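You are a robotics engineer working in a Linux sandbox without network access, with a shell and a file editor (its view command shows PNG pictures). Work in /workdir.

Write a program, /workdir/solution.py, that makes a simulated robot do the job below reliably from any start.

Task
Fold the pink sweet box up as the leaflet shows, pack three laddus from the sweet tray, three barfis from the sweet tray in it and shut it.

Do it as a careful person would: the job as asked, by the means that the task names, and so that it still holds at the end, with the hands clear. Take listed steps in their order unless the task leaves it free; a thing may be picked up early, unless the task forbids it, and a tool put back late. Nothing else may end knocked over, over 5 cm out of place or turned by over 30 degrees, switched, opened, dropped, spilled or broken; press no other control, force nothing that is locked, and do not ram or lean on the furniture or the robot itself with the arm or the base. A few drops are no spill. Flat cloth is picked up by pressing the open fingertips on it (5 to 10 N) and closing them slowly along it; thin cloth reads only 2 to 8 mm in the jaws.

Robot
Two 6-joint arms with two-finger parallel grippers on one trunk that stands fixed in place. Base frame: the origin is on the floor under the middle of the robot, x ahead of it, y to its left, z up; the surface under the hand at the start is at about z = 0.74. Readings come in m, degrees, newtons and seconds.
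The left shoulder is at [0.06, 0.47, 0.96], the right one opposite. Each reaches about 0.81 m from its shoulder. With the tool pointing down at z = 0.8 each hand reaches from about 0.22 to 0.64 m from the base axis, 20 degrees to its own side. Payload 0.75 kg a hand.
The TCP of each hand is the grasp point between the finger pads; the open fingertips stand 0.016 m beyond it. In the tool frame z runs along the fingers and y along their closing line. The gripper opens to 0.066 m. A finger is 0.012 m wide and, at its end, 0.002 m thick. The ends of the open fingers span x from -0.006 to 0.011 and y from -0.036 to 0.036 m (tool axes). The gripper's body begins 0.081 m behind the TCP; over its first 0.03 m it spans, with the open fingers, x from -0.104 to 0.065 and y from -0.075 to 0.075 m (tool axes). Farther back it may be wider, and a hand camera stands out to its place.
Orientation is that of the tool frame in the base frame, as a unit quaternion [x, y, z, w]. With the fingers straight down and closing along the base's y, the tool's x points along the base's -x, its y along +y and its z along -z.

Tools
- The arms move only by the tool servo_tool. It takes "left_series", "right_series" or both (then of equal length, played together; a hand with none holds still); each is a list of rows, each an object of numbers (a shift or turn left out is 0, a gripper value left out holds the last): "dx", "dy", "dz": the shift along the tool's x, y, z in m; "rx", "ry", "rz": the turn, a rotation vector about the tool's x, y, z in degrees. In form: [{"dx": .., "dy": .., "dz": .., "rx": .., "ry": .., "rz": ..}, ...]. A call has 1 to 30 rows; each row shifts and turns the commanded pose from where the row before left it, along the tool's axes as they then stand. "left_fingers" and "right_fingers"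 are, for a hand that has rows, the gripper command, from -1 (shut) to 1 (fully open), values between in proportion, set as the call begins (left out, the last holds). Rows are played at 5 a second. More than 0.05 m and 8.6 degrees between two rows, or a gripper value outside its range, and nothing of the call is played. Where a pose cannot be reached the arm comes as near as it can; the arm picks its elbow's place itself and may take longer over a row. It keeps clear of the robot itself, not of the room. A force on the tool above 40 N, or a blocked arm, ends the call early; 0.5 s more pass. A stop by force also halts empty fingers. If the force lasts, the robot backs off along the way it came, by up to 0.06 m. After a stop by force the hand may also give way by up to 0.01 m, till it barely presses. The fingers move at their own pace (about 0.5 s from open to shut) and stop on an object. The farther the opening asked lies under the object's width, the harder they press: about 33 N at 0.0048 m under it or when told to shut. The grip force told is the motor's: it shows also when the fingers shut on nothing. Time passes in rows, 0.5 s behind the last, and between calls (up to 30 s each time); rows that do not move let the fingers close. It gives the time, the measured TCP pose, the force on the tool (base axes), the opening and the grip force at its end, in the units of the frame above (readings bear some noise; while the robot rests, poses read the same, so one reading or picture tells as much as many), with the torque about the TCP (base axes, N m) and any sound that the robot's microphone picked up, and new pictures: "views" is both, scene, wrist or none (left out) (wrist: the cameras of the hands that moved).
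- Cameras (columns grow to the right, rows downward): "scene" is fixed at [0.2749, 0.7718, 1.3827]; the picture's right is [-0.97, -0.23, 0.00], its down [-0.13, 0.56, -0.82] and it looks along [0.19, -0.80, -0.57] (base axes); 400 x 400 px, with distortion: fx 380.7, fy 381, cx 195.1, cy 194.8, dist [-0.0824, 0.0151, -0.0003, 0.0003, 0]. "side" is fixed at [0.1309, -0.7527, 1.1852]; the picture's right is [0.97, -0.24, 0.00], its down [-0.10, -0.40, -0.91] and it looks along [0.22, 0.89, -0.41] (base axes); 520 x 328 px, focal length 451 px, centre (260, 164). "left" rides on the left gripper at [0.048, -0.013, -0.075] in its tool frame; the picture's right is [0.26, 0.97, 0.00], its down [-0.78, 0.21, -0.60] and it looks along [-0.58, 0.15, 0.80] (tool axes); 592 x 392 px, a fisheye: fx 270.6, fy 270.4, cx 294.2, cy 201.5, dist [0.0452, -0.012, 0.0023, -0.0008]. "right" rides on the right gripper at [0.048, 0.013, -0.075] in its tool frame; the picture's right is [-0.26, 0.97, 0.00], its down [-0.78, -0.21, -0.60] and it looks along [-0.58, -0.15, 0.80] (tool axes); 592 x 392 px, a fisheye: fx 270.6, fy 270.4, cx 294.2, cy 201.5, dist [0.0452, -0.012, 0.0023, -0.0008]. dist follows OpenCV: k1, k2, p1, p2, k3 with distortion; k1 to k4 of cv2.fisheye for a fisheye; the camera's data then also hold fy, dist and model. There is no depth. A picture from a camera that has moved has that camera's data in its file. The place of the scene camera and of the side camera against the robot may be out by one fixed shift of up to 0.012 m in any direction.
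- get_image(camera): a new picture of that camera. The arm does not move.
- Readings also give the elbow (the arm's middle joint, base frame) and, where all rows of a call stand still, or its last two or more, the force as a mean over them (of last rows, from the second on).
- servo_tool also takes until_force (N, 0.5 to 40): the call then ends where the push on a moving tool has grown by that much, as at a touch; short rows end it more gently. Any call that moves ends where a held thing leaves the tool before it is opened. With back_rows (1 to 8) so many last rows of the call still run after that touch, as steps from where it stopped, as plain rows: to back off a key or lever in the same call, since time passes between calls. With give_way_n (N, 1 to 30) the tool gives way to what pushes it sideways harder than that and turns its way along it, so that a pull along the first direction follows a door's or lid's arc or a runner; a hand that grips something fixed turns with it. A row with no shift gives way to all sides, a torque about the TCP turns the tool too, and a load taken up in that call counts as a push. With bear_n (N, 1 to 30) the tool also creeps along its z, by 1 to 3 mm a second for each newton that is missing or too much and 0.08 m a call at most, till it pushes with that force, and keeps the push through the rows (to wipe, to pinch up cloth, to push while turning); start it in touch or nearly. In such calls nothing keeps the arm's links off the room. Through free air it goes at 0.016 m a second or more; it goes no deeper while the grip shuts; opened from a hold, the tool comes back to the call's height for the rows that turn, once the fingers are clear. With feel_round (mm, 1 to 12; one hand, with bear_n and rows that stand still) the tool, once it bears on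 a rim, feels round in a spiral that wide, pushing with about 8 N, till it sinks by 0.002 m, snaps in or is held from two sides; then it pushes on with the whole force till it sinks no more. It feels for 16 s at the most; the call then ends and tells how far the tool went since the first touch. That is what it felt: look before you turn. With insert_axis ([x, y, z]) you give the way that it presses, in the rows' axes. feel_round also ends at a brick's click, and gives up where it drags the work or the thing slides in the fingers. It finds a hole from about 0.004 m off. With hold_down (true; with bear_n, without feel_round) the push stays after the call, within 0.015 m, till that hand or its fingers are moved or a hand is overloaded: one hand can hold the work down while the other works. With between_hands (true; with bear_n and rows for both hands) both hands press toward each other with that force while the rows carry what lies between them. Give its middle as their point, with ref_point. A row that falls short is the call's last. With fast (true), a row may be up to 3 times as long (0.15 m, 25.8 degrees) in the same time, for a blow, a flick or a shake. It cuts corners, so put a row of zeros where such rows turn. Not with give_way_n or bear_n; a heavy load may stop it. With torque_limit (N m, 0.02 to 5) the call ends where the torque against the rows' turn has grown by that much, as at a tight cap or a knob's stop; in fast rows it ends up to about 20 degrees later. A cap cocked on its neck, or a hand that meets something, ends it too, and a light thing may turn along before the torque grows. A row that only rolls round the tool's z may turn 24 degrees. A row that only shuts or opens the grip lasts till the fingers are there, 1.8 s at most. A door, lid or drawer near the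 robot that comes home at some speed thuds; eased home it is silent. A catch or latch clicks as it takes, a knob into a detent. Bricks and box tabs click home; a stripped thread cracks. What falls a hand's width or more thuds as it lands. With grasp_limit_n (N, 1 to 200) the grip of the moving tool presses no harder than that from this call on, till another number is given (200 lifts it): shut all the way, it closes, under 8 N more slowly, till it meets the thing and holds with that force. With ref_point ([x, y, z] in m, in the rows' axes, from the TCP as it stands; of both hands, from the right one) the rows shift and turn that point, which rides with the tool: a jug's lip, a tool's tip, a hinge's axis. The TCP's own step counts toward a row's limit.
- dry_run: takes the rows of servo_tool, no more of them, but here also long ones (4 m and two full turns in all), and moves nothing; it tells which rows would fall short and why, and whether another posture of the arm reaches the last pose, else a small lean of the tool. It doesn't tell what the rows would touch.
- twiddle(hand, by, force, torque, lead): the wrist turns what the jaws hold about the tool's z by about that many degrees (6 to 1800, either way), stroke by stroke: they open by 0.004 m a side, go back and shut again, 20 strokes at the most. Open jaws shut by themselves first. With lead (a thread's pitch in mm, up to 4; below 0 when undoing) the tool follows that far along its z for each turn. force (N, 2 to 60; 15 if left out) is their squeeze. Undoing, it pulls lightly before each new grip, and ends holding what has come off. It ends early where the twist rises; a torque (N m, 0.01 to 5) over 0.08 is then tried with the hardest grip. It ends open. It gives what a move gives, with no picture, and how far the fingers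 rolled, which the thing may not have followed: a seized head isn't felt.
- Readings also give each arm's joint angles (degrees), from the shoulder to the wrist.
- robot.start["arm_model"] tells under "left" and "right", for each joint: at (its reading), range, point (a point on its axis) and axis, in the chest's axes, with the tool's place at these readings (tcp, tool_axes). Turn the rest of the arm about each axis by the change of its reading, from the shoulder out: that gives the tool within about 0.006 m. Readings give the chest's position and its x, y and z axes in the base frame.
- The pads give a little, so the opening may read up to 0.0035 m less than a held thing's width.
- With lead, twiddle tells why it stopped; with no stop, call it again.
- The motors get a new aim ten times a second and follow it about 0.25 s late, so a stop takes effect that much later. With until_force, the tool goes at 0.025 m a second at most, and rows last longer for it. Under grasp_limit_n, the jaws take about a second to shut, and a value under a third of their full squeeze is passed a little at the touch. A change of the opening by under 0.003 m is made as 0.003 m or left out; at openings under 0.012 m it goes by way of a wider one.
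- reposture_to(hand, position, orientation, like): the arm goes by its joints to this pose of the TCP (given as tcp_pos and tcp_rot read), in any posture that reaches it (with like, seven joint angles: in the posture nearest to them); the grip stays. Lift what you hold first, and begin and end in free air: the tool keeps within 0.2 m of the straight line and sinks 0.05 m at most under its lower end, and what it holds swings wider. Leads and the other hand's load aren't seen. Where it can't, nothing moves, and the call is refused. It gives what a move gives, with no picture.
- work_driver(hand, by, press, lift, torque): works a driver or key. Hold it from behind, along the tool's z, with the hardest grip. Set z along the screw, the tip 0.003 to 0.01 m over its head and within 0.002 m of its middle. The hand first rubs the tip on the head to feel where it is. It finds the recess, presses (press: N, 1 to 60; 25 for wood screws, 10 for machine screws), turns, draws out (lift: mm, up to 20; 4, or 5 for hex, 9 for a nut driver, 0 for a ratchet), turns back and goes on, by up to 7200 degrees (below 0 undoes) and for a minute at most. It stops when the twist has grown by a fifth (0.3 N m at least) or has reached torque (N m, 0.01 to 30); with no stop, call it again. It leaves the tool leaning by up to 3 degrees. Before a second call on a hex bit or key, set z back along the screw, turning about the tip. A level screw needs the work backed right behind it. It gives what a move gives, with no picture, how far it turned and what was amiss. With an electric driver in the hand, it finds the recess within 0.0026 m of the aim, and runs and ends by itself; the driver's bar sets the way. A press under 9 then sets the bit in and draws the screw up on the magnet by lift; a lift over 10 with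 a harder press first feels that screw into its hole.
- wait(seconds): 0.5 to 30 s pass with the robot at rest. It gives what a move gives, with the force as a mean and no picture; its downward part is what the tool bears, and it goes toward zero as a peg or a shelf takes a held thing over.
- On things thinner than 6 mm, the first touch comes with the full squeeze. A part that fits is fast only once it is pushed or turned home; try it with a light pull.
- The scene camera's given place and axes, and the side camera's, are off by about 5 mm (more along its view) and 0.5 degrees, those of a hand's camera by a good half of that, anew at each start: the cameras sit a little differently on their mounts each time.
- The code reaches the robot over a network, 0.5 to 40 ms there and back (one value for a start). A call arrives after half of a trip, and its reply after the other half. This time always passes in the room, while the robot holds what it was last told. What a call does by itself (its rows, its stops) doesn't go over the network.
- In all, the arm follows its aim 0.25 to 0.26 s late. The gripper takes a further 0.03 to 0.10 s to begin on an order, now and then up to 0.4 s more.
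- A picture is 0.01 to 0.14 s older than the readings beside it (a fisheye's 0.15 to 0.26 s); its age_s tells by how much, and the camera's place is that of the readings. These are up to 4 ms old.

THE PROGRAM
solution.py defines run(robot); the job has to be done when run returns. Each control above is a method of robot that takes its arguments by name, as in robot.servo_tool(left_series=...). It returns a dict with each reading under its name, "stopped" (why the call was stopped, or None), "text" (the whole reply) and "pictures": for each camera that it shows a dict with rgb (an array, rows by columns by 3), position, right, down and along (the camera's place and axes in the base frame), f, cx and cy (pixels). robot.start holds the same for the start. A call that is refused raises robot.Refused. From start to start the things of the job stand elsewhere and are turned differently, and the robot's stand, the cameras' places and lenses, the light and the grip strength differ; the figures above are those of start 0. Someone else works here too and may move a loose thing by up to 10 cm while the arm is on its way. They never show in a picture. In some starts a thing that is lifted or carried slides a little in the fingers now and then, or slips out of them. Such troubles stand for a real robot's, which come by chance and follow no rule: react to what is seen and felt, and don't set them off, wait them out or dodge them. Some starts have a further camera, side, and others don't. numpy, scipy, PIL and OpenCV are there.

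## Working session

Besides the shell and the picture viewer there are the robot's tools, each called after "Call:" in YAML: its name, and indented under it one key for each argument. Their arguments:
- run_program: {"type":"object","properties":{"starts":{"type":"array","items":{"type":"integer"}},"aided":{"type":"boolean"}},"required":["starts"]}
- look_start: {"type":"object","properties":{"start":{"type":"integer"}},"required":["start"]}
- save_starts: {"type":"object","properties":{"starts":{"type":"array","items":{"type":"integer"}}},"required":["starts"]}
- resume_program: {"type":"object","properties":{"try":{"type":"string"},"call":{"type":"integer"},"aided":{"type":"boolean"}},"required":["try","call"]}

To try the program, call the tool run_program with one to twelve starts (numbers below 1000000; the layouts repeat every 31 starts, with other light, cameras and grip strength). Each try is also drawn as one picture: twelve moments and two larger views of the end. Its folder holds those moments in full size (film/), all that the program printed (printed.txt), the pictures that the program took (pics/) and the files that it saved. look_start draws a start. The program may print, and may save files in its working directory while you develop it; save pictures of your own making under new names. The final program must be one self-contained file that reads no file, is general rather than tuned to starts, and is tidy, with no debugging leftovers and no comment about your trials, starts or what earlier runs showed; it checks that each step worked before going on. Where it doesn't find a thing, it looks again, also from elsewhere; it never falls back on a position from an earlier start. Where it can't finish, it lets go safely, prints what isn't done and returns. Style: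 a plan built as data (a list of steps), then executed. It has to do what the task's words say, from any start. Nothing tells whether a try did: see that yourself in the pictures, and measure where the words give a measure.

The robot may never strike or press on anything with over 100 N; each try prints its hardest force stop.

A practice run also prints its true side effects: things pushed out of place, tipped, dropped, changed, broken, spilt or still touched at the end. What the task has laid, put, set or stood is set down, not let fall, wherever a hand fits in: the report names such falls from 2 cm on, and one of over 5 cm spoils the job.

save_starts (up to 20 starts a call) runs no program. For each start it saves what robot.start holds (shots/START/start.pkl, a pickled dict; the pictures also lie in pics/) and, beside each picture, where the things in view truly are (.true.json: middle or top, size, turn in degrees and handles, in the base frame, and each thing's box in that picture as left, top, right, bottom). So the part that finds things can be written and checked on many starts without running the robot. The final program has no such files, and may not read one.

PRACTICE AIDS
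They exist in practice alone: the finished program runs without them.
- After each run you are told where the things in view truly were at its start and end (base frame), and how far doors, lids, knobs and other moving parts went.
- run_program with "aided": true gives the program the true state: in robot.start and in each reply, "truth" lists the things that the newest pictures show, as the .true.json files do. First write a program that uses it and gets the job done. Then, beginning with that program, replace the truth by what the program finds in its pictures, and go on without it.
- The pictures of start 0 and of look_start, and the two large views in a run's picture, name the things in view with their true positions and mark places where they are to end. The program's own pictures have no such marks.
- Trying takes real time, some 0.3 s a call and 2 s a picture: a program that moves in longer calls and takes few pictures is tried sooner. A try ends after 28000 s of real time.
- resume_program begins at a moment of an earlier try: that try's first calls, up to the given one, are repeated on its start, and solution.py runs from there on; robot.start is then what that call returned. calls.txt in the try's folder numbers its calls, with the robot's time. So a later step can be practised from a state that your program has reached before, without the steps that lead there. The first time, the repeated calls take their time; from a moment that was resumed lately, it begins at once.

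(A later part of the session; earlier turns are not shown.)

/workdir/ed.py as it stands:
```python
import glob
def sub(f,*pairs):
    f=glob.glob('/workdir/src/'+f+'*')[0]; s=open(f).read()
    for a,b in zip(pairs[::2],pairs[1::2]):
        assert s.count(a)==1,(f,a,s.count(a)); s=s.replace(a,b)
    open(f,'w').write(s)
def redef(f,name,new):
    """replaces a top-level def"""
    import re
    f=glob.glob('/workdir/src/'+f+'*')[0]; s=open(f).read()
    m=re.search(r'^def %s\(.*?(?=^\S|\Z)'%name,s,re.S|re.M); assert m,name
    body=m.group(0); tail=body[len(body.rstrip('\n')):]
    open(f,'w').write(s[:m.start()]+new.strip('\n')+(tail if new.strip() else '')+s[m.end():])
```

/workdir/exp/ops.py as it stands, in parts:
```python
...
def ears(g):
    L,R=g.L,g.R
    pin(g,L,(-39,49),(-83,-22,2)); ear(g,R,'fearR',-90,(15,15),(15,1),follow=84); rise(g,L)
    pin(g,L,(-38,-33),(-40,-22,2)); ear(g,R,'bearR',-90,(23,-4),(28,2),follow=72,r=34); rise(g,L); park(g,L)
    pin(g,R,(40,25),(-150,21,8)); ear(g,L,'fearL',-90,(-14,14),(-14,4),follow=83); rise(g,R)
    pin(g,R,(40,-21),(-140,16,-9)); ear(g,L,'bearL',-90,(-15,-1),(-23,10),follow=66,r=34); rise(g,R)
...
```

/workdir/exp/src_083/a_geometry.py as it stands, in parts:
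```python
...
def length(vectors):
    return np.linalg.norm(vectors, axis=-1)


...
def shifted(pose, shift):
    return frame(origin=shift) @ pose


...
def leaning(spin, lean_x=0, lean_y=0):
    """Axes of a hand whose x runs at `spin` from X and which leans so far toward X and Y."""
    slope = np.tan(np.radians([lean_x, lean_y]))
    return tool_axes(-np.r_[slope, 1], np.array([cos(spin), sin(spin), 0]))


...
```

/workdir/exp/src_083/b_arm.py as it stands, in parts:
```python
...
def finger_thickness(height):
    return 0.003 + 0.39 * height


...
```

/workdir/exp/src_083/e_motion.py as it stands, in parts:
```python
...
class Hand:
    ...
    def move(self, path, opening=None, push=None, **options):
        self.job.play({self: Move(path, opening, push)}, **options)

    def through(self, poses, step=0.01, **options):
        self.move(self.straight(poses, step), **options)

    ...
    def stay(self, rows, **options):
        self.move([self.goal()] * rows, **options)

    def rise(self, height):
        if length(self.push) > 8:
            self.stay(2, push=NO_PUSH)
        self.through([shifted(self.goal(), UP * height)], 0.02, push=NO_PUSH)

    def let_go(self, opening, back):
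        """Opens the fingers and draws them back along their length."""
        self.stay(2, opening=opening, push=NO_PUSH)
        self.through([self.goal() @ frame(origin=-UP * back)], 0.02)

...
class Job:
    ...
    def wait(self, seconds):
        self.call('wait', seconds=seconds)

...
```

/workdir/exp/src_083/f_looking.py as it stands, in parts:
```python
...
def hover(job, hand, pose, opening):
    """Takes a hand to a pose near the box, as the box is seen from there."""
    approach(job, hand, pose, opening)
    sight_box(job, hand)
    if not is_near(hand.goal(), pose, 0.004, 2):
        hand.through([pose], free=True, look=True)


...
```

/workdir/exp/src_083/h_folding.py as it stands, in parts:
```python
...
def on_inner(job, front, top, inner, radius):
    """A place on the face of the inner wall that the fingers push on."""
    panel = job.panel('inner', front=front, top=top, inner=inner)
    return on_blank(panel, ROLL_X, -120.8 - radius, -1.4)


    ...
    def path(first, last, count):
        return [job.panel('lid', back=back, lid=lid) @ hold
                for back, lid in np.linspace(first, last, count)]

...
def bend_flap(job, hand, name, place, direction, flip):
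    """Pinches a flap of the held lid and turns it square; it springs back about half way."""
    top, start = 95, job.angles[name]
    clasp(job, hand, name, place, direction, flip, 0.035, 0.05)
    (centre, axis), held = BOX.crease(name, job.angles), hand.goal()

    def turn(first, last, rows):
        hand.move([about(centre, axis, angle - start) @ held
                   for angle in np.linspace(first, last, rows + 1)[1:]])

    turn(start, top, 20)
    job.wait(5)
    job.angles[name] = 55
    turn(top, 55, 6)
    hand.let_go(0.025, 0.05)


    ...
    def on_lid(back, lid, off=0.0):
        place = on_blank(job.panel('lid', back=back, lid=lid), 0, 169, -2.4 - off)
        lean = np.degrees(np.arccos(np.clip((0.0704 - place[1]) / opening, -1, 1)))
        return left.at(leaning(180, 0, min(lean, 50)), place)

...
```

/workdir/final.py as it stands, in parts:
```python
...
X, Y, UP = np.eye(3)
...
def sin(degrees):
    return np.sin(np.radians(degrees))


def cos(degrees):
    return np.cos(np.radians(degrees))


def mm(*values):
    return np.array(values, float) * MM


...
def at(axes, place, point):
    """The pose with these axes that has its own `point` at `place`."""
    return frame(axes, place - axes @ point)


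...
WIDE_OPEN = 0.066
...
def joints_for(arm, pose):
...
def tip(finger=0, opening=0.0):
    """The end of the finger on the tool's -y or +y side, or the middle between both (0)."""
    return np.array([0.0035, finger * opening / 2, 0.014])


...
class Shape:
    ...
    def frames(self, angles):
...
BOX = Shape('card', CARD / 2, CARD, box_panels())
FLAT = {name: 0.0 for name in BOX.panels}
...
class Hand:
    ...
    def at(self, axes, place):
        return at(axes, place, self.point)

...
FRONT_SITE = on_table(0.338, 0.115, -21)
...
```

```bash
cd /workdir && grep -n "^def \|^[A-Z_]* =" src/h_folding.py && awk '/^def crease_front/{p=1} /^def fold_back/{p=0} p' src/h_folding.py
```

```text
4:LOCKED_FRONT = {'front': 89.5, 'top': 88, 'inner': 92, 'left side': 89, 'right side': 89,
6:SHUT_LID = {'back': 88, 'lid': 93, 'tuck': 87, 'left back ear': 88, 'right back ear': 88}
9:def on_blank(panel_frame, x, y, off=0):
13:def pin(job, hand, place, attitude):
22:def lift_edge(job, hand, name, axes, edge, outward):
44:def fold_side(job, side, pin_place, pin_attitude):
81:def touching(panel, panel_frame, pose, surface, off):
88:def fold_ear(job, side, end, pin_place, pin_attitude, first_lean, last_lean, most_spin, radius):
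120:def square_side(job, side):
127:def tip_over(job, hand, name, top):
144:def crease_front(job):
159:def on_inner(job, front, top, inner, radius):
165:def raise_flat_front(job, hand, finger):
191:def raise_curled_front(job, hand, finger):
204:def follow_box(job, hand, hold):
209:def roll_front(job):
244:def lock_front(job):
267:def fold_front(job, site):
285:def front_is_locked(job):
293:def firm_ear(job, side):
314:def fold_back(job):
327:def in_plane(panel_frame, direction, flip):
334:def clasp(job, hand, name, place, direction, flip, opening, back, look=False):
347:def lid_hold(job, hand):
351:def follow_lid(job, hand, hold):
357:def raise_lid(job):
375:def bend_flap(job, hand, name, place, direction, flip):
392:def flatten_wing(job, hand):
421:def fold_flaps(job):
445:def stop_front(job, hand):
453:def shut_lid(job):
def crease_front(job):
    """Creases the front wall far enough for a finger to get under it."""
    hand, ear = job.right, job.panel('right front ear')
    across = ear[:3, 2]
    down = unit(across * across[2] - UP)
    hand.point = tip()
    pose = hand.at(np.c_[np.cross(across, down), across, down], on_blank(ear, 112, -92))
    hover(job, hand, shifted(pose, -down * 0.06), 0.035)
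    hand.through([pose], 0.012)
    hand.grip(0.001, 0.006)
    tip_over(job, hand, 'front', 32)
    job.angles['front'] = 15
    hand.let_go(0.025, 0.06)


def on_inner(job, front, top, inner, radius):
    """A place on the face of the inner wall that the fingers push on."""
    panel = job.panel('inner', front=front, top=top, inner=inner)
    return on_blank(panel, ROLL_X, -120.8 - radius, -1.4)


def raise_flat_front(job, hand, finger):
    """The inner finger gets behind the end of the strip and pushes it up over the ears."""
    opening, start = WIDE_OPEN, np.array([job.angles[name] for name in ('front', 'top', 'inner')])
    if start[1:].sum() < 30:
        start = np.array([min(start[0], 12), 0, 0])

    def pose(front, top, inner, back=0.0):
        total, depth = front + top + inner, 0.015
        axes = leaning(180, 0, np.interp(total, [12, 45, 130, 168], [0, -12, -14, -28]))
        if total < 104:
            point = tip(finger, opening) + Y * finger * finger_thickness(depth) - UP * depth
            return at(axes, on_inner(job, front, top, inner, 44) - Y * back, point)
        place = on_inner(job, front, top, inner, np.interp(total, [104, 150], [29, 31]))
        place = place - mm(0, sin(total), cos(total)) * 1.5 - Y * back
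        return at(axes, place, tip(finger, opening + 0.003))

    hand.point = tip(finger, opening)
    hover(job, hand, shifted(pose(*start, 0.014), UP * 0.10), opening)
    hand.through([shifted(pose(*start, 0.013), UP * 0.03)], 0.02, free=True)
    hand.through([pose(*start, 0.012)])
    hand.through([pose(*start, -0.002)], 0.004, push=Y * 4)
    states = np.linspace(start, np.maximum(start, (92, 42, 14)), 13)
    hand.through([pose(*state) for state in states], 0.008, push=Y * 3)
    hand.through([pose(91, 58, 19)], 0.008, push=Y * 3 - UP * 2)


def raise_curled_front(job, hand, finger):
    """The outer finger pushes up a front wall that has sprung back from an earlier roll."""
    def pose(front, off=0.0):
        wall = job.panel('front', front=front)
        return hand.at(leaning(180, 0, -45), on_blank(wall, ROLL_X, -104, -1.4 - off))

    hand.point, rest = tip(-finger, WIDE_OPEN), job.angles['front']
    hover(job, hand, pose(rest, 8) @ frame(origin=-UP * 0.06), WIDE_OPEN)
    hand.through([pose(rest, 8)], free=True)
    hand.through([pose(front) for front in np.linspace(rest, 90, 5)], 0.008, push=Y * 6)
    hand.through([pose(90)], opening=0.052)


def follow_box(job, hand, hold):
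    """Takes the box's place from a hand that holds it in this pose."""
    job.box = level(job.box @ hand.pose() @ inverse(hold))


def roll_front(job):
    """Raises the front wall, rolls the inner wall over the ears and keeps both pinched.

    The left hand holds the left side upright meanwhile, as a stop for the wall. The right hand's
    outer finger keeps the wall against that stop, while its inner one bends the inner wall down.
    """
    hand, finger = job.right, np.sign(leaning(180)[1, 1])
    hold = at(leaning(-90, 3, 32), mm(-91, 25, WALL_GRIP_HEIGHT), tip())
    take_wall(job, job.left, 'left side', hold)
    job.angles['left side'] = 90
    job.left.stay(3, push=-UP * 19)
    held, curled = job.box @ job.left.pose(), job.angles['top'] + job.angles['inner'] > 80
    (raise_curled_front if curled else raise_flat_front)(job, hand, finger)
    follow_box(job, job.left, job.local(held))
    for total, slack in ((168, 0.01), (168, 0), (188, 0), (205, 0), (220, 0), (235, 0), (247, 0)):
        top = np.interp(total, [168, 180, 225], [58, 70, 90])
        lean = np.interp(total, [168, 200, 262], [-28, -15, -PINCH_LEAN])
        place = on_inner(job, 90, top, total - 90 - top, np.interp(total, [180, 240], [31, 33]))
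        opening = (place[1] + 0.0704) / cos(lean) + slack
        hand.point = tip(finger, opening)
        push = (Y * np.interp(total, [205, 235], [5, 1])
                - UP * np.interp(total, [168, 190, 235], [2, 7, 10]))
        hand.through([hand.at(leaning(180, 0, lean), place + Y * 0.002)], 0.006,
                     opening=opening, push=push)
    hand.point = tip()
    pinch = hand.at(leaning(180, 0, -PINCH_LEAN), mm(ROLL_X, FRONT_WALL_MIDDLE, 20))
    hand.move([pinch] * 5, opening=0, push=-UP * 10)
    if hand.reading('opening') > 0.012:
        hand.move([hand.pose()] * 4, push=UP * 4)
        hand.move([pinch] * 3, push=-UP * 10)
    hand.check_hold(0.005, 0.012)
    job.angles.update(LOCKED_FRONT, top=70, inner=110)
    job.left.let_go(0.025, 0.06)


def lock_front(job):
    """The left hand presses the tabs home while the right one, guiding them, eases its grip."""
    left, right, axes = job.left, job.right, leaning(-90, -16, 8)
    left.point, clicks = tip(), job.sounds.count('click')
    hover(job, left, left.at(axes, mm(-74, -63.5, 90)), 0)
    left.through([left.at(axes, mm(-74, -63.5, 56))], free=True)
    for press in (26, 29, 31):
        right.stay(3, opening=0, grasp_limit_n=10)
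        left.move([left.at(axes, mm(-74, -63.5, 47))] * 8, push=-UP * press)
        for grip, opening in ((4, 0), (1, 0), (FULL_GRIP, 0.03)):
            if job.sounds.count('click') == clicks:
                right.stay(3, opening=opening, grasp_limit_n=grip)
        if job.sounds.count('click') > clicks:
            break
        left.stay(4, push=-UP * 8)
        right.grip(0.005, 0.012)
    right.stay(3, opening=0.05, grasp_limit_n=FULL_GRIP)
    right.let_go(0.05, 0.07)
    job.wait(3)
    job.angles.update(top=88, inner=92)
    left.rise(0.05)


def fold_front(job, site):
    """Rolls the front wall, takes the box by it to where both hands have room, and locks it."""
    hand = job.right
    roll_front(job)
    x, y, z = put(hand.pose(), hand.point) / MM
    job.box = job.box @ frame(origin=mm(0, y - FRONT_WALL_MIDDLE, 0))
    route = [job.local(place) for place in line(job.box, site, 0.008, 2.5)]
    parts, friction = ramp(np.linspace(0, 1, len(route)), 0.4, 1), 2.5 * unit(route[-1][:3, 3])
    grips = [hand.at(leaning(180, 22 * part, PINCH_LEAN * (part - 1)), mm(x, FRONT_WALL_MIDDLE, z))
             for part in parts]
    hand.move([place @ grip for place, grip in zip(route, grips)],
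              push=[friction - UP * 6] * len(route))
    hand.stay(1, push=-UP * 6)
    job.box = site
    follow_box(job, hand, hand.goal())
    lock_front(job)


def front_is_locked(job):
    """Whether the tabs have clicked and the wall stands, which then fixes all angles round it."""
    locked = 'click' in job.sounds and job.angles['front'] > 68
    if locked:
        job.angles.update(LOCKED_FRONT)
    return locked


def firm_ear(job, side):
    """The shut fingers bend a back ear once more, so that it springs back only to square."""
    hand, name, top = job.left, f'{side} back ear', 156
    surface = np.r_[finger_surface(-1, 0), finger_surface(1, 0)]

    def pose(angle, off=0.0):
        ear = job.panel(name, **{name: angle})
        place = on_blank(ear, 120 * SIGN[side], 93)
        return touching(BOX.panels[name], ear, hand.at(leaning(180, -8, 32), place), surface, off)

    hand.point = tip()
    start = min(job.angles[name] - 10, 52)
    hover(job, hand, shifted(pose(start, 0.006), UP * 0.045), 0)
    hand.through([pose(start, 0.006)], free=True)
    hand.through([pose(angle) for angle in np.linspace(start + 10, top, 10)])
    job.wait(6)
    hand.through([pose(angle, 0.003) for angle in np.linspace(top, 85, 5)[1:]])
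    job.angles[name] = 90
    hand.rise(0.045)
```

```bash
cd /workdir && for r in 06 07 08; do for d in runs/${r}*; do [ -f $d/log.txt ] || continue; n=$(grep -ac "raise_flat_front R2[0-9]" $d/log.txt); [ $n -gt 0 ] && echo "$(basename $d) $n $(grep -a "raise_flat_front R2[0-9]" $d/log.txt | grep -avc "top[0-9]")"; done; done | awk '{a+=$2;b+=$3; if($3>0)print} END{print a,b}'; grep -n "ROLL_X\|PINCH_LEAN =" src/h_folding.py | head -2; for d in runs/083*; do grep -a "raise_flat_front R4" $d/log.txt | sed -n 3p | cut -d' ' -f5-7 | tr '\n' ' '; grep -a "raise_flat_front R2[0-9]" $d/log.txt | head -1 | cut -d' ' -f5-; done
```

```text
070_start5 2 1
072_start11 2 1
072_start12 2 1
072_start14 2 1
072_start9 2 1
074_start16 1 1
083_start33 3 2
083_start40 2 1
52 9
3:ROLL_X, PINCH_LEAN = 15, 3
162:    return on_blank(panel, ROLL_X, -120.8 - radius, -1.4)
e-0.1,-1.6,-0.1 F-0,-9,2 o64.8/0 e0.2,0.3,4.4 F-0,-3,2 o65.4/0 [348,118,741,-23] top40 in12 fr91 feR97 feL90 
e3.5,-2.0,-1.3 F0,-10,2 o64.5/0 e1.2,1.9,3.8 F0,-0,-0 o65.6/0  fr14 feL88 
e-0.2,-0.7,0.1 F1,-8,2 o64.4/0 e-1.0,-0.1,2.3 F-0,-4,3 o65.0/0 [344,120,741,-23] top38 in13 fr91 feR97 feL90 
e1.3,-1.5,-1.0 F0,-10,2 o64.9/0 e2.9,0.8,3.6 F0,-4,4 o65.4/0 [329,119,741,-18] top41 in12 fr91 feR96 feL90 
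e-0.1,-0.2,-0.7 F0,-9,2 o64.8/0 e-1.2,-0.5,1.6 F1,-5,2 o65.1/0 [337,117,741,-22] top37 in12 fr91 feR96 feL90 
e-0.0,-1.1,-0.1 F-0,-10,2 o65.0/0 e2.2,0.9,1.9 F-1,-5,2 o65.5/0 [345,119,741,-18] top40 in12 fr91 feR95 feL90 
e-0.4,-0.4,0.2 F0,-9,2 o64.6/0 e2.7,0.1,2.2 F-0,-6,3 o64.6/0 [344,112,741,-22] top40 in12 fr91 feR97 feL90 
e-0.1,2.3,2.3 F-1,-5,1 o65.7/0 e-1.8,0.8,4.5 F-1,1,1 o66.1/0  
e0.7,0.1,0.6 F1,-9,1 o64.8/0 e-1.8,0.7,3.1 F0,-4,2 o64.8/0 [336,118,741,-20] top37 in12 fr91 feR96 feL90 
e0.9,-1.1,-0.3 F0,-9,2 o65.1/0 e4.0,0.3,2.1 F0,-4,3 o65.3/0 [352,120,741,-21] top36 in12 fr91 feR96 feL90 
e1.5,-0.3,1.1 F-0,-8,2 o64.8/0 e3.1,0.6,3.5 F0,-4,3 o65.1/0 [345,117,741,-21] top38 in13 fr91 feR96 feL90 
e-0.5,-0.9,-0.8 F-0,-8,2 o65.0/0 e2.1,1.6,2.5 F1,-4,4 o65.0/0 [339,121,741,-21] top44 in12 fr91 feR97 feL90 
```

```bash
cd /workdir && cat > /tmp/e.py <<'E'
import sys; sys.path.insert(0,'/workdir')
from ed import *
redef('h','raise_flat_front','''
def raise_flat_front(job, hand, finger):
    """The shut fingers scoop up the strip's end; the inner one then pushes it over the ears."""
    start = np.array([job.angles[name] for name in ('front', 'top', 'inner')])
    if start[1:].sum() < 30:
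        start = np.array([min(start[0], 12), 0, 0])

    def pose(state, opening, back=0.0):
        total = sum(state)
        axes = leaning(180, 0, np.interp(total, [55, 100, 130, 168], [-30, -14, -14, -28]))
        if total < 104:
            depth = np.interp(total, [12, 30], [0.012, 0.015])
            point = tip(finger, opening) + Y * finger * finger_thickness(depth) - UP * depth
            return at(axes, on_inner(job, *state, 44) - Y * back, point)
        place = on_inner(job, *state, np.interp(total, [104, 150], [29, 31]))
        place = place - mm(0, sin(total), cos(total)) * 1.5 - Y * back
        return at(axes, place, tip(finger, opening + 0.003))

    hand.point = tip()
    hover(job, hand, shifted(pose(start, 0, 0.018), UP * 0.10), 0)
    hand.through([shifted(pose(start, 0, 0.017), UP * 0.03)], 0.02, free=True)
    hand.through([pose(start, 0, 0.016)])
    hand.through([pose(start, 0, -0.002)], 0.004, push=Y * 4)
    states = np.linspace(start, np.maximum(start, (92, 42, 14)), 13)
    hand.through([pose(state, 0) for state in states[:5]], 0.008, push=Y * 3)
    hand.point = tip(finger, WIDE_OPEN)
    hand.through([pose(state, WIDE_OPEN) for state in states[4:]], 0.008, opening=WIDE_OPEN)
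    hand.through([pose((91, 58, 19), WIDE_OPEN)], 0.008, push=Y * 3 - UP * 2)
''')
E
python3 /tmp/e.py && ./stub "tries=1,stop=13" && grep -a "^=== 1[12]\|^=== 21" runs/083_start{33,40,37}/log.txt; cat dry2.py | head -40; python3 dry2.py 0 2>&1 | tail -30
```

```text
runs/083_start33/log.txt:=== 11 crease the front wall @171
runs/083_start33/log.txt:=== 12 fold up the front wall and roll it in @188
runs/083_start33/log.txt:=== 21 shut the box @443
runs/083_start40/log.txt:=== 11 crease the front wall @153
runs/083_start40/log.txt:=== 12 fold up the front wall and roll it in @170
runs/083_start40/log.txt:=== 21 shut the box @445
runs/083_start37/log.txt:=== 11 crease the front wall @165
runs/083_start37/log.txt:=== 12 fold up the front wall and roll it in @183
runs/083_start37/log.txt:=== 21 shut the box @376
"""offline: runs the plan kinematically on a layout and prints tight margins"""
import sys,tr,traceback
import final as F
from final import *
np.set_printoptions(suppress=True,precision=1,linewidth=200)
def tpose(th,n):
    b=[e for e in th if e['name']==n]
    return on_table(*b[0]['centre'][:2],b[0]['yaw']) if b else None
def tray_of(th):
    T=tpose(th,'sweet tray')
    if T is not None: return T
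    l,b=[np.mean([e['centre'] for e in th if e['name']==n],0) for n in('laddu','barfi')]
    return on_table(*(l+b)[:2]/2,np.degrees(np.arctan2(*(b-l)[1::-1])))
BODY=HAND_BODY[HAND_BODY[:,2]<-.0805]
FILL={n:(lambda G:G[p.outside(G)<1e-9])(grid(*zip(p.corners.min(0)[:2],p.corners.max(0)[:2]),(0,0),step=.005)[::2]) for n,p in BOX.panels.items()}
LOW=np.radians([-175,-104,22,-175,5,-175]); HIGH=np.radians([175,70,178,175,126,175])
LIM=dict(jump=8,q2=2,q3=3,q4=8,q5=10,q6=8,arms=20,plat=12,table=25,box=12,leaf=12,fing=6)
class Rb:
    class Refused(Exception): pass
STAT={}
def play(job,moves,free=False,look=False,holding=False,**k):
    m={}; low=lambda k,v:m.__setitem__(k,min(m.get(k,1e9),v)); fr=BOX.frames(job.angles)
    st=[f.name for f in traceback.extract_stack() if f.filename.endswith('final.py')]; tag='>'.join(st)
    cl=np.concatenate([put(job.box@fr[n],FILL[n]) for n in fr]); bx=cKDTree(cl)
    for h,mv in moves.items():
        if mv.opening is not None: h.w=mv.opening
        h.watching=False
        h.push=job.box[:3,:3]@h.pushes(mv)[-1]
    for i in range(max(len(v.path) for v in moves.values())):
        for h,mv in moves.items():
            q=joints_for(h.name,job.box@mv.path[min(i,len(mv.path)-1)]); low('jump',30-np.degrees(np.abs(q-h.aim).max())); h.aim=q
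            for j in range(1,6): low('q%d'%(j+1),np.degrees(min(q[j]-LOW[j],HIGH[j]-q[j])))
            T=tool_pose(h.name,q); b=put(T,BODY); f=put(T,np.r_[finger_surface(-1,h.w),finger_surface(1,h.w)][::3]); P=np.r_[b,f]
            low('plat',1e3*np.hypot(np.maximum(P[:,0]-.18,0),np.maximum(P[:,2]-.835,0)).min()); low('table',1e3*(b[:,2].min()-TABLE)); low('box',1e3*bx.query(b)[0].min())
            low('leaf',1e3*((.625-P[:,0])*.94+(P[:,2]-.74)*.34).min())
            if {'swing','watch','approach','park'}&set(st): low('fing',1e3*min(bx.query(f)[0].min(),f[:,2].min()-TABLE))
        low('arms',1e3*arms_apart(*(tool_pose(h.name,h.aim) for h in job.hands.values())))
    job.calls+=1
    bad={k:round(v) for k,v in m.items() if v<LIM[k]}
    if bad: job.bad.append(' '.join(['  ',job.step,''.join(h.name[0] for h in moves),tag.replace('>move','').replace('>through',''),str(bad)]))
0 386 l5 r5 bring2:10 l5 r5 bring11:7 bring14:7 bring15:7
   12 r fold_front>roll_front>raise_flat_front {'q5': 6}
   12 r fold_front>roll_front>raise_flat_front {'q5': 3}
   12 r fold_front>roll_front>raise_flat_front {'q5': 3}
   12 r fold_front>roll_front>raise_flat_front {'q5': 4}
   12 r fold_front>roll_front>raise_flat_front {'q5': 8}
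   15 l bring>shift_box>take_wall {'plat': 10}
   15 l bring>shift_box {'box': 1}
   21 l shut_lid {'box': 1}
```

```bash
cd /workdir && cat > /tmp/q.py <<'E'
import sys; sys.path.insert(0,'/workdir')
from final import *
np.set_printoptions(suppress=True,precision=0,linewidth=200)
class J: 
    def panel(s,name,**a): return BOX.frames({**FLAT,**a})[name]
job=J()
for lx,ly in ((0,0),(0,-22),(0,-30),(8,-30),(15,-30),(-10,-30),(10,-25)):
    out=[]
    for st in ((12,0,0),(25,7,2),(39,14,5)):
        axes=leaning(180,lx,ly); d=.012
        P=at(axes,on_inner(job,*st,44),tip(1,0)+Y*finger_thickness(d)-UP*d)
        out.append(np.degrees(joints_for('right',FRONT_SITE@P))[3:])
    print(lx,ly,*out)
print(np.sign(leaning(180)[1,1]))
E
python3 /tmp/q.py
```

```text
0 0 [ 0. 52. 82.] [ 0. 57. 82.] [ 0. 64. 82.]
0 -22 [12. 18. 70.] [ 9. 23. 73.] [ 7. 29. 75.]
0 -30 [49.  7. 32.] [27. 11. 54.] [17. 16. 65.]
8 -30 [64. 15. 15.] [49. 18. 30.] [37. 22. 43.]
15 -30 [66. 23. 10.] [56. 25. 22.] [47. 29. 33.]
-10 -30 [-64.   6. 149.] [-36.  10. 121.] [-23.  15. 108.]
10 -25 [44. 22. 35.] [36. 25. 43.] [30. 30. 51.]
1.0
```

```bash
cd /workdir && python3 - <<'E'
import sys; sys.path.insert(0,'/workdir')
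from ed import *
sub('h',"[55, 100, 130, 168], [-30, -14, -14, -28]","[55, 100, 130, 168], [-23, -14, -14, -28]")
E
./stub "tries=1,stop=13"; python3 dry2.py 0 2>&1 | tail
```

```text
0 386 l5 r5 bring2:10 l5 r5 bring11:7 bring14:7 bring15:7
   15 l bring>shift_box>take_wall {'plat': 10}
   15 l bring>shift_box {'box': 1}
   21 l shut_lid {'box': 1}
```

Call:
resume_program:
  try: "083_start33"
  call: 188
  aided: true

```text
start 33: the program ran to its end; ended at 547 s after 35 calls; force stops 0; side effects: sw tray was pushed out of place; picture: runs/084_start33/film.png
truly, at the start (base frame, m): pink sweet box middle [0.403, 0.171, 0.741], turned -54.0 degrees; laddu middle [0.553, -0.127, 0.76], turned -110.0 degrees; pink sweet box inside top [0.404, 0.172, 0.743], turned -54.0 degrees; laddu middle [0.527, -0.197, 0.76], turned -70.0 degrees; laddu middle [0.501, -0.268, 0.76], turned -30.0 degrees; barfi middle [0.429, -0.241, 0.754], turned 166.0 degrees; barfi middle [0.455, -0.171, 0.754], turned 161.0 degrees; barfi middle [0.481, -0.1, 0.754], turned 156.0 degrees; pink sweet box wall top middle [0.308, 0.102, 0.741], turned to -0.0 degrees (shut 90.0, open 0.0); pink sweet box front wall middle [0.329, 0.117, 0.741], turned to -0.0 degrees (shut 90.0, open 0.0); pink sweet box inner wall middle [0.287, 0.087, 0.741], turned to 0.0 degrees (shut 90.0, open 0.0); pink sweet box right front ear middle [0.394, 0.024, 0.741], turned to -0.0 degrees (shut 90.0, open 0.0); pink sweet box right side middle [0.47, 0.079, 0.741], turned to 0.0 degrees (shut 90.0, open 0.0); pink sweet box left front ear middle [0.26, 0.208, 0.741], turned to -0.0 degrees (shut 90.0, open 0.0); pink sweet box left side middle [0.336, 0.264, 0.741], turned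 to 0.0 degrees (shut 90.0, open 0.0); pink sweet box back wall middle [0.477, 0.226, 0.741], turned to -0.0 degrees (shut 90.0, open 0.0)
truly, at the end (base frame, m): pink sweet box middle [0.389, 0.049, 0.742], turned -25.0 degrees; laddu middle [0.517, -0.235, 0.76], turned -179.0 degrees; pink sweet box inside top [0.39, 0.05, 0.743], turned -25.0 degrees; laddu middle [0.442, -0.237, 0.76], turned -139.0 degrees; laddu middle [0.367, -0.238, 0.76], turned -99.0 degrees; barfi middle [0.365, -0.162, 0.754], turned 97.0 degrees; barfi middle [0.44, -0.161, 0.754], turned 92.0 degrees; barfi middle [0.515, -0.159, 0.754], turned 87.0 degrees; pink sweet box wall top middle [0.362, -0.011, 0.786], turned to 93.9 degrees (shut 90.0, open 0.0); pink sweet box front wall middle [0.36, -0.014, 0.764], turned to 89.4 degrees (shut 90.0, open 0.0); pink sweet box inner wall middle [0.363, -0.008, 0.764], turned to 85.1 degrees (shut 90.0, open 0.0); pink sweet box left front ear middle [0.305, 0.015, 0.763], turned to 89.6 degrees (shut 90.0, open 0.0); pink sweet box left lid wing middle [0.371, 0.257, 0.742], turned to 0.2 degrees (shut 90.0, open 0.0); pink sweet box right front ear middle [0.419, -0.037, 0.764], turned to 89.6 degrees (shut 90.0, open 0.0); pink sweet box left back ear middle [0.36, 0.146, 0.763], turned to 66.8 degrees (shut 90.0, open 0.0); pink sweet box left side middle [0.307, 0.087, 0.764], turned to 91.6 degrees (shut 90.0, open 0.0)
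truly, parts that move: pink sweet box wall top turns from 90 (shut) to 0 (open) degrees: -0 at the start, -0 to 93.9 on the way, 93.9 at the end; pink sweet box front wall turns from 90 (shut) to 0 (open) degrees: -0 at the start, -0 to 90.7 on the way, 89.4 at the end; pink sweet box inner wall turns from 90 (shut) to 0 (open) degrees: 0 at the start, 0 to 110.2 on the way, 85.1 at the end; pink sweet box right front ear turns from 90 (shut) to 0 (open) degrees: -0 at the start, -0 to 136.7 on the way, 89.6 at the end; pink sweet box right side turns from 90 (shut) to 0 (open) degrees: 0 at the start, 0 to 132.2 on the way, 89.7 at the end; pink sweet box left front ear turns from 90 (shut) to 0 (open) degrees: -0 at the start, -4.5 to 146.2 on the way, 89.6 at the end; pink sweet box left side turns from 90 (shut) to 0 (open) degrees: 0 at the start, 0 to 136.6 on the way, 91.6 at the end; pink sweet box back wall turns from 90 (shut) to 0 (open) degrees: -0 at the start, -0.3 to 0.1 on the way, 0 at the end
```

```bash
cd /workdir && sed 's/fold_front>//;s/roll_front>//' runs/084_start33/log.txt | grep -av "JOINTS\|TEXT\|^ *$" | cut -c1-150 | sed -n 3,28p
```

```text
189 490s take_wall>hover L13 e-2.0,2.5,-0.3 F2,-0,1 o37.8/0 R13 e-2.6,1.7,-0.1 F1,2,-0 o65.6/0  feL86 beR79 fr14 
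    sight_box (348,118,-25.2) moved -0.6,-0.4,0.1 err 6.1,-2.2,-1.2 m58 s0.88
190 493s take_wall L8 e-1.0,-2.9,0.7 F-2,-0,0 o37.8/0  
191 494s take_wall>grip L4 e-0.1,-3.0,0.6 F-4,1,2 o2.0/32 [341,120,742,-24] sL92 
192 495s roll_front L3 e0.3,-2.8,0.3 F0,-1,20 o2.0/32 [342,120,741,-24] 
193 499s raise_flat_front>hover R15 e0.7,-0.8,2.1 F-0,-3,1 o0.0/25  
    sight_box (348,118,-25.1) moved -0.0,0.2,0.1 err 6.1,-2.0,-1.1 m134 s0.94
194 500s raise_flat_front R4 e1.5,-1.4,2.2 F0,0,1 o0.0/25  
195 502s raise_flat_front R4 e0.4,0.0,0.8 F-0,-2,3 o0.0/25  
196 503s raise_flat_front R5 e-0.1,-0.2,-0.1 F1,-9,2 o0.0/25  fr12 feL88 
197 506s raise_flat_front R9 e1.8,-0.7,-0.4 F0,-8,4 o0.0/25 [343,121,741,-24] in11 top12 fr33 
198 510s raise_flat_front R21 e0.5,-0.1,3.0 F-1,-3,3 o65.4/0 [343,122,741,-23] top36 in17 fr91 feR100 feL90 
199 511s raise_flat_front R2 e0.3,0.8,2.3 F-0,1,4 o65.9/0  top55 feR104 sR80 
    follow_box err 5.1,-4.0,-2.1 -> err 6.1,-2.4,-1.6
200 512s roll_front R2 e-0.0,1.9,4.3 F-0,-6,2 o51.7/0  top58 feR101 sR82 
201 513s roll_front R1 e1.6,0.5,2.1 F0,-9,4 o42.9/4 [345,123,741,-23] 
202 514s roll_front R3 e1.4,0.7,4.7 F-1,-9,10 o42.7/3 [345,124,741,-23] top67 in24 sR85 
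203 515s roll_front R2 e1.5,0.5,2.7 F-0,-8,8 o39.2/2  in46 feR95 
204 517s roll_front R2 e2.0,-0.6,-1.7 F-0,-3,4 o34.9/0 [346,125,741,-22] in70 top68 feR93 sR87 
205 518s roll_front R2 e2.0,-1.6,-3.7 F1,-2,4 o27.2/1 [345,125,741,-22] in80 fr88 top76 feR90 
206 519s roll_front R1 e1.5,-1.1,-3.5 F1,-1,3 o22.7/2 [345,124,741,-22] in86 
207 520s roll_front R5 e-2.4,-2.2,-8.1 F-2,1,-0 o8.3/32 [342,121,741,-25] in110 fr90 top70 
208 521s let_go L2 e-0.5,-2.9,2.0 F-1,-0,-2 o24.9/0 [341,119,742,-24] beL67 
209 522s let_go L3 e-0.6,-0.3,2.3 F0,-1,-2 o24.9/0 [341,119,742,-24,t1] 
210 525s fold_front R10 e6.6,-2.9,-0.4 F-3,-3,5 o8.2/32 [388,49,742,-24] 
211 525s fold_front R1 e6.5,-2.3,-0.4 F2,-1,9 o8.2/32 [389,49,742,-25] 
```

```bash
cd /workdir && cat >> dev.py <<'E'
def offset_strip(dy):
    def pre(job):
        f=F.on_inner
        def g(*a):
            return f(*a)+(Y*dy if sys._getframe(1).f_code.co_name=='pose' and sum(a[1:4])<104 else 0)
        F.on_inner=g
    return pre
E
./stub "tries=1,stop=13,pre=dev.offset_strip(-0.005)"
```

```text
(no output)
```

Call:
resume_program:
  try: "083_start33"
  call: 188
  aided: true

```text
start 33: the program ran to its end; ended at 548 s after 35 calls; force stops 0; side effects: sw tray was pushed out of place; picture: runs/085_start33/film.png
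truly, at the start (base frame, m): pink sweet box middle [0.403, 0.171, 0.741], turned -54.0 degrees; laddu middle [0.553, -0.127, 0.76], turned -110.0 degrees; pink sweet box inside top [0.404, 0.172, 0.743], turned -54.0 degrees; laddu middle [0.527, -0.197, 0.76], turned -70.0 degrees; laddu middle [0.501, -0.268, 0.76], turned -30.0 degrees; barfi middle [0.429, -0.241, 0.754], turned 166.0 degrees; barfi middle [0.455, -0.171, 0.754], turned 161.0 degrees; barfi middle [0.481, -0.1, 0.754], turned 156.0 degrees; pink sweet box wall top middle [0.308, 0.102, 0.741], turned to -0.0 degrees (shut 90.0, open 0.0); pink sweet box front wall middle [0.329, 0.117, 0.741], turned to -0.0 degrees (shut 90.0, open 0.0); pink sweet box inner wall middle [0.287, 0.087, 0.741], turned to 0.0 degrees (shut 90.0, open 0.0); pink sweet box right front ear middle [0.394, 0.024, 0.741], turned to -0.0 degrees (shut 90.0, open 0.0); pink sweet box right side middle [0.47, 0.079, 0.741], turned to 0.0 degrees (shut 90.0, open 0.0); pink sweet box left front ear middle [0.26, 0.208, 0.741], turned to -0.0 degrees (shut 90.0, open 0.0); pink sweet box left side middle [0.336, 0.264, 0.741], turned to 0.0 degrees (shut 90.0, open 0.0); pink sweet box back wall middle [0.477, 0.226, 0.741], turned to -0.0 degrees (shut 90.0, open 0.0)
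truly, at the end (base frame, m): pink sweet box middle [0.39, 0.049, 0.742], turned -25.0 degrees; laddu middle [0.517, -0.235, 0.76], turned -179.0 degrees; pink sweet box inside top [0.391, 0.051, 0.743], turned -25.0 degrees; laddu middle [0.442, -0.237, 0.76], turned -139.0 degrees; laddu middle [0.367, -0.238, 0.76], turned -99.0 degrees; barfi middle [0.365, -0.162, 0.754], turned 97.0 degrees; barfi middle [0.44, -0.161, 0.754], turned 92.0 degrees; barfi middle [0.515, -0.159, 0.754], turned 87.0 degrees; pink sweet box wall top middle [0.362, -0.011, 0.786], turned to 93.9 degrees (shut 90.0, open 0.0); pink sweet box front wall middle [0.361, -0.014, 0.764], turned to 89.4 degrees (shut 90.0, open 0.0); pink sweet box inner wall middle [0.364, -0.007, 0.764], turned to 85.2 degrees (shut 90.0, open 0.0); pink sweet box left front ear middle [0.306, 0.016, 0.763], turned to 89.6 degrees (shut 90.0, open 0.0); pink sweet box left lid wing middle [0.373, 0.257, 0.742], turned to 0.2 degrees (shut 90.0, open 0.0); pink sweet box right front ear middle [0.419, -0.037, 0.764], turned to 89.6 degrees (shut 90.0, open 0.0); pink sweet box left back ear middle [0.361, 0.147, 0.763], turned to 66.0 degrees (shut 90.0, open 0.0); pink sweet box left side middle [0.308, 0.088, 0.764], turned to 91.6 degrees (shut 90.0, open 0.0)
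truly, parts that move: pink sweet box wall top turns from 90 (shut) to 0 (open) degrees: -0 at the start, -0 to 93.9 on the way, 93.9 at the end; pink sweet box front wall turns from 90 (shut) to 0 (open) degrees: -0 at the start, -0 to 90.6 on the way, 89.4 at the end; pink sweet box inner wall turns from 90 (shut) to 0 (open) degrees: 0 at the start, 0 to 110.3 on the way, 85.2 at the end; pink sweet box right front ear turns from 90 (shut) to 0 (open) degrees: -0 at the start, -0 to 101.6 on the way, 89.6 at the end; pink sweet box right side turns from 90 (shut) to 0 (open) degrees: 0 at the start, 0 to 89.7 on the way, 89.7 at the end; pink sweet box left front ear turns from 90 (shut) to 0 (open) degrees: -0 at the start, -0 to 90.1 on the way, 89.6 at the end; pink sweet box left side turns from 90 (shut) to 0 (open) degrees: 0 at the start, 0 to 92 on the way, 91.6 at the end; pink sweet box back wall turns from 90 (shut) to 0 (open) degrees: -0 at the start, -0.4 to 0.1 on the way, -0.4 at the end
```

```bash
cd /workdir && ./stub "tries=1,stop=13"
```

```text
(no output)
```

Call:
resume_program:
  try: "083_start40"
  call: 170
  aided: true

```text
start 40: the program ran to its end; ended at 528 s after 46 calls; force stops 0; side effects: sw tray was pushed out of place; picture: runs/086_start40/film.png
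truly, at the start (base frame, m): pink sweet box middle [0.355, 0.147, 0.741], turned -82.0 degrees; laddu middle [0.435, -0.211, 0.76], turned -44.0 degrees; pink sweet box inside top [0.357, 0.147, 0.743], turned -82.0 degrees; laddu middle [0.518, -0.087, 0.76], turned -124.0 degrees; laddu middle [0.477, -0.149, 0.76], turned -84.0 degrees; barfi middle [0.372, -0.169, 0.754], turned 152.0 degrees; barfi middle [0.455, -0.045, 0.754], turned 142.0 degrees; barfi middle [0.413, -0.107, 0.754], turned 147.0 degrees; pink sweet box right side middle [0.371, 0.034, 0.741], turned to 0.0 degrees (shut 90.0, open 0.0); pink sweet box right front ear middle [0.277, 0.021, 0.741], turned to -0.0 degrees (shut 90.0, open 0.0); pink sweet box front wall middle [0.264, 0.134, 0.741], turned to -0.0 degrees (shut 90.0, open 0.0); pink sweet box wall top middle [0.238, 0.131, 0.741], turned to -0.0 degrees (shut 90.0, open 0.0); sweet tray middle [0.445, -0.128, 0.747], turned 146.0 degrees; pink sweet box right back ear middle [0.461, 0.047, 0.741], turned to 0.0 degrees (shut 90.0, open 0.0); pink sweet box back wall middle [0.446, 0.159, 0.741], turned to -0.0 degrees (shut 90.0, open 0.0); pink sweet box inner wall middle [0.213, 0.127, 0.741], turned to 0.0 degrees (shut 90.0, open 0.0)
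truly, at the end (base frame, m): pink sweet box middle [0.388, 0.045, 0.742], turned -26.0 degrees; laddu middle [0.363, -0.241, 0.76], turned -100.0 degrees; pink sweet box inside top [0.389, 0.047, 0.743], turned -26.0 degrees; laddu middle [0.513, -0.24, 0.76], turned -180.0 degrees; laddu middle [0.438, -0.241, 0.76], turned -139.0 degrees; barfi middle [0.362, -0.165, 0.754], turned 96.0 degrees; barfi middle [0.512, -0.165, 0.754], turned 86.0 degrees; barfi middle [0.437, -0.165, 0.754], turned 91.0 degrees; pink sweet box wall top middle [0.36, -0.014, 0.786], turned to 94.0 degrees (shut 90.0, open 0.0); pink sweet box front wall middle [0.358, -0.017, 0.764], turned to 89.4 degrees (shut 90.0, open 0.0); pink sweet box inner wall middle [0.361, -0.011, 0.764], turned to 85.1 degrees (shut 90.0, open 0.0); pink sweet box left front ear middle [0.303, 0.013, 0.763], turned to 89.6 degrees (shut 90.0, open 0.0); pink sweet box left lid wing middle [0.372, 0.254, 0.742], turned to 0.2 degrees (shut 90.0, open 0.0); pink sweet box left back ear middle [0.36, 0.141, 0.763], turned to 69.8 degrees (shut 90.0, open 0.0); pink sweet box right front ear middle [0.416, -0.041, 0.764], turned to 89.6 degrees (shut 90.0, open 0.0); pink sweet box left side middle [0.306, 0.085, 0.764], turned to 91.7 degrees (shut 90.0, open 0.0)
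truly, parts that move: pink sweet box right side turns from 90 (shut) to 0 (open) degrees: 0 at the start, 0 to 137.1 on the way, 89.7 at the end; pink sweet box right front ear turns from 90 (shut) to 0 (open) degrees: -0 at the start, -5.5 to 143.3 on the way, 89.6 at the end; pink sweet box front wall turns from 90 (shut) to 0 (open) degrees: -0 at the start, -0 to 90.7 on the way, 89.4 at the end; pink sweet box wall top turns from 90 (shut) to 0 (open) degrees: -0 at the start, -0 to 94 on the way, 94 at the end; pink sweet box right back ear turns from 90 (shut) to 0 (open) degrees: 0 at the start, -5.5 to 131.7 on the way, 77.1 at the end; pink sweet box back wall turns from 90 (shut) to 0 (open) degrees: -0 at the start, -0.1 to -0 on the way, 0 at the end; pink sweet box inner wall turns from 90 (shut) to 0 (open) degrees: 0 at the start, 0 to 110.2 on the way, 85.1 at the end; pink sweet box left front ear turns from 90 (shut) to 0 (open) degrees: -0 at the start, -2.9 to 142.4 on the way, 89.6 at the end
```

```bash
cd /workdir && for d in runs/085_start33 runs/086_start40; do echo "## $d"; grep -a "raise_flat\|TROUBLE\|click\|roll_front>let_go" $d/log.txt | sed 's/fold_front>//;s/roll_front>//' | cut -c1-150; done
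```

```text
## runs/085_start33
193 499s raise_flat_front>hover R15 e-0.1,-1.0,1.8 F-0,-3,1 o0.0/25 [342,120,741,-25] 
194 500s raise_flat_front R4 e1.2,-1.1,2.6 F-0,1,1 o0.0/25  
195 502s raise_flat_front R4 e0.8,0.2,0.5 F-0,-2,0 o0.0/25  
196 503s raise_flat_front R5 e0.3,4.3,2.9 F1,-2,0 o0.0/25  
197 505s raise_flat_front R9 e3.6,-4.2,-3.9 F1,-12,5 o0.0/25 [344,122,741,-23] in11 top12 fr22 feL88 
198 510s raise_flat_front R21 e-0.8,3.8,7.5 F-0,-1,3 o66.0/0 [345,125,741,-23] in23 top35 fr85 feR92 feL90 sR74 
199 511s raise_flat_front R2 e-1.3,4.1,7.9 F-1,3,5 o66.0/0  top42 in25 fr90 feR102 sR77 
208 522s let_go L2 e-0.6,-2.2,1.8 F-0,-0,-2 o24.9/0 [343,121,742,-24] beL66 
209 523s let_go L3 e-1.0,0.4,1.7 F-0,-0,-2 o24.9/0 [343,121,742,-24,t1] 
216 535s lock_front R3 e5.8,-1.5,-1.6 F2,0,2 o9.1/5  in98 top83 sR89 {'heard': 'click, click'}
## runs/086_start40
182 476s raise_flat_front>hover R14 e-1.2,-0.8,-2.1 F1,-2,0 o0.0/20  
183 477s raise_flat_front R4 e1.6,-0.0,-0.3 F-0,1,1 o0.0/20  
184 478s raise_flat_front R4 e0.2,-0.7,0.3 F-0,-2,1 o0.0/20  
185 480s raise_flat_front R5 e0.4,-0.9,1.1 F-1,-6,3 o0.0/20  
186 482s raise_flat_front R9 e1.8,-1.8,0.8 F-0,-10,4 o0.0/20 [336,112,741,-22] in12 top14 fr31 feL87 
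187 487s raise_flat_front R21 e-0.2,0.8,3.5 F0,-4,4 o65.5/0 [336,113,741,-21] top35 in17 fr91 feR96 feL90 
188 488s raise_flat_front R2 e0.1,1.5,4.1 F0,-0,4 o66.1/0  top47 in23 feR98 
201 502s let_go L2 e0.6,-0.0,0.1 F-0,0,-3 o25.0/0 [334,111,742,-22] beL70 
202 503s let_go L3 e-1.3,-0.6,-0.6 F1,0,-2 o25.0/0 [334,111,742,-22,t1] 
209 515s lock_front R3 e3.4,-0.9,-1.1 F0,-4,3 o9.2/5 [388,46,742,-26] in98 top83 {'heard': 'click, click'}
```

```bash
cd /workdir && python3 - <<'E'
import sys; sys.path.insert(0,'/workdir')
from ed import *
sub('h',"for state in states[:5]], 0.008, push=Y * 3)","for state in states[:5]], 0.008, push=Y * 2)",
"""    hand.through([pose(state, WIDE_OPEN) for state in states[4:]], 0.008, opening=WIDE_OPEN)
""","""    hand.through([pose(state, WIDE_OPEN) for state in states[4:]], 0.008,
                 opening=WIDE_OPEN, push=Y * 3)
""",
"""    job.wait(5)
    job.angles.update(SHUT_LID)
""","""    job.wait(3)
    left.move([on_lid(86, 94)] * 3)
    job.wait(5)
    job.angles.update(SHUT_LID)
""")
sub('e',"""    def rise(self, height):
        if length(self.push) > 8:
            self.stay(2, push=NO_PUSH)
""","""    def ease_off(self):
        if length(self.push) > 8:
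            self.stay(2, push=NO_PUSH)

    def rise(self, height):
        self.ease_off()
""","""        self.stay(2, opening=opening, push=NO_PUSH)
""","""        self.ease_off()
        self.stay(2, opening=opening, push=NO_PUSH)
""")
E
grep -n "let_go" src/*.py; ./stub "tries=1,stop=22"
```

```text
src/e_motion.py:160:    def let_go(self, opening, back):
src/g_shifting.py:129:    hand.let_go(0.03, 0.06)
src/h_folding.py:124:    job.left.let_go(0.025, 0.06)
src/h_folding.py:156:    hand.let_go(0.025, 0.06)
src/h_folding.py:245:    job.left.let_go(0.025, 0.06)
src/h_folding.py:265:    right.let_go(0.05, 0.07)
src/h_folding.py:323:    job.right.let_go(0.03, 0.06)
src/h_folding.py:328:    job.left.let_go(0.035, 0.06)
src/h_folding.py:393:    hand.let_go(0.025, 0.05)
src/h_folding.py:437:    left.let_go(0.04, 0.06)
src/h_folding.py:443:    right.let_go(0.06, 0.07)
src/h_folding.py:445:    left.let_go(0.06, 0.07)
src/i_packing.py:61:    hand.let_go(0.025, 0.07)
src/j_plan.py:88:                    hand.let_go(wider if opening > 0.0008 else 0, 0.06)
```

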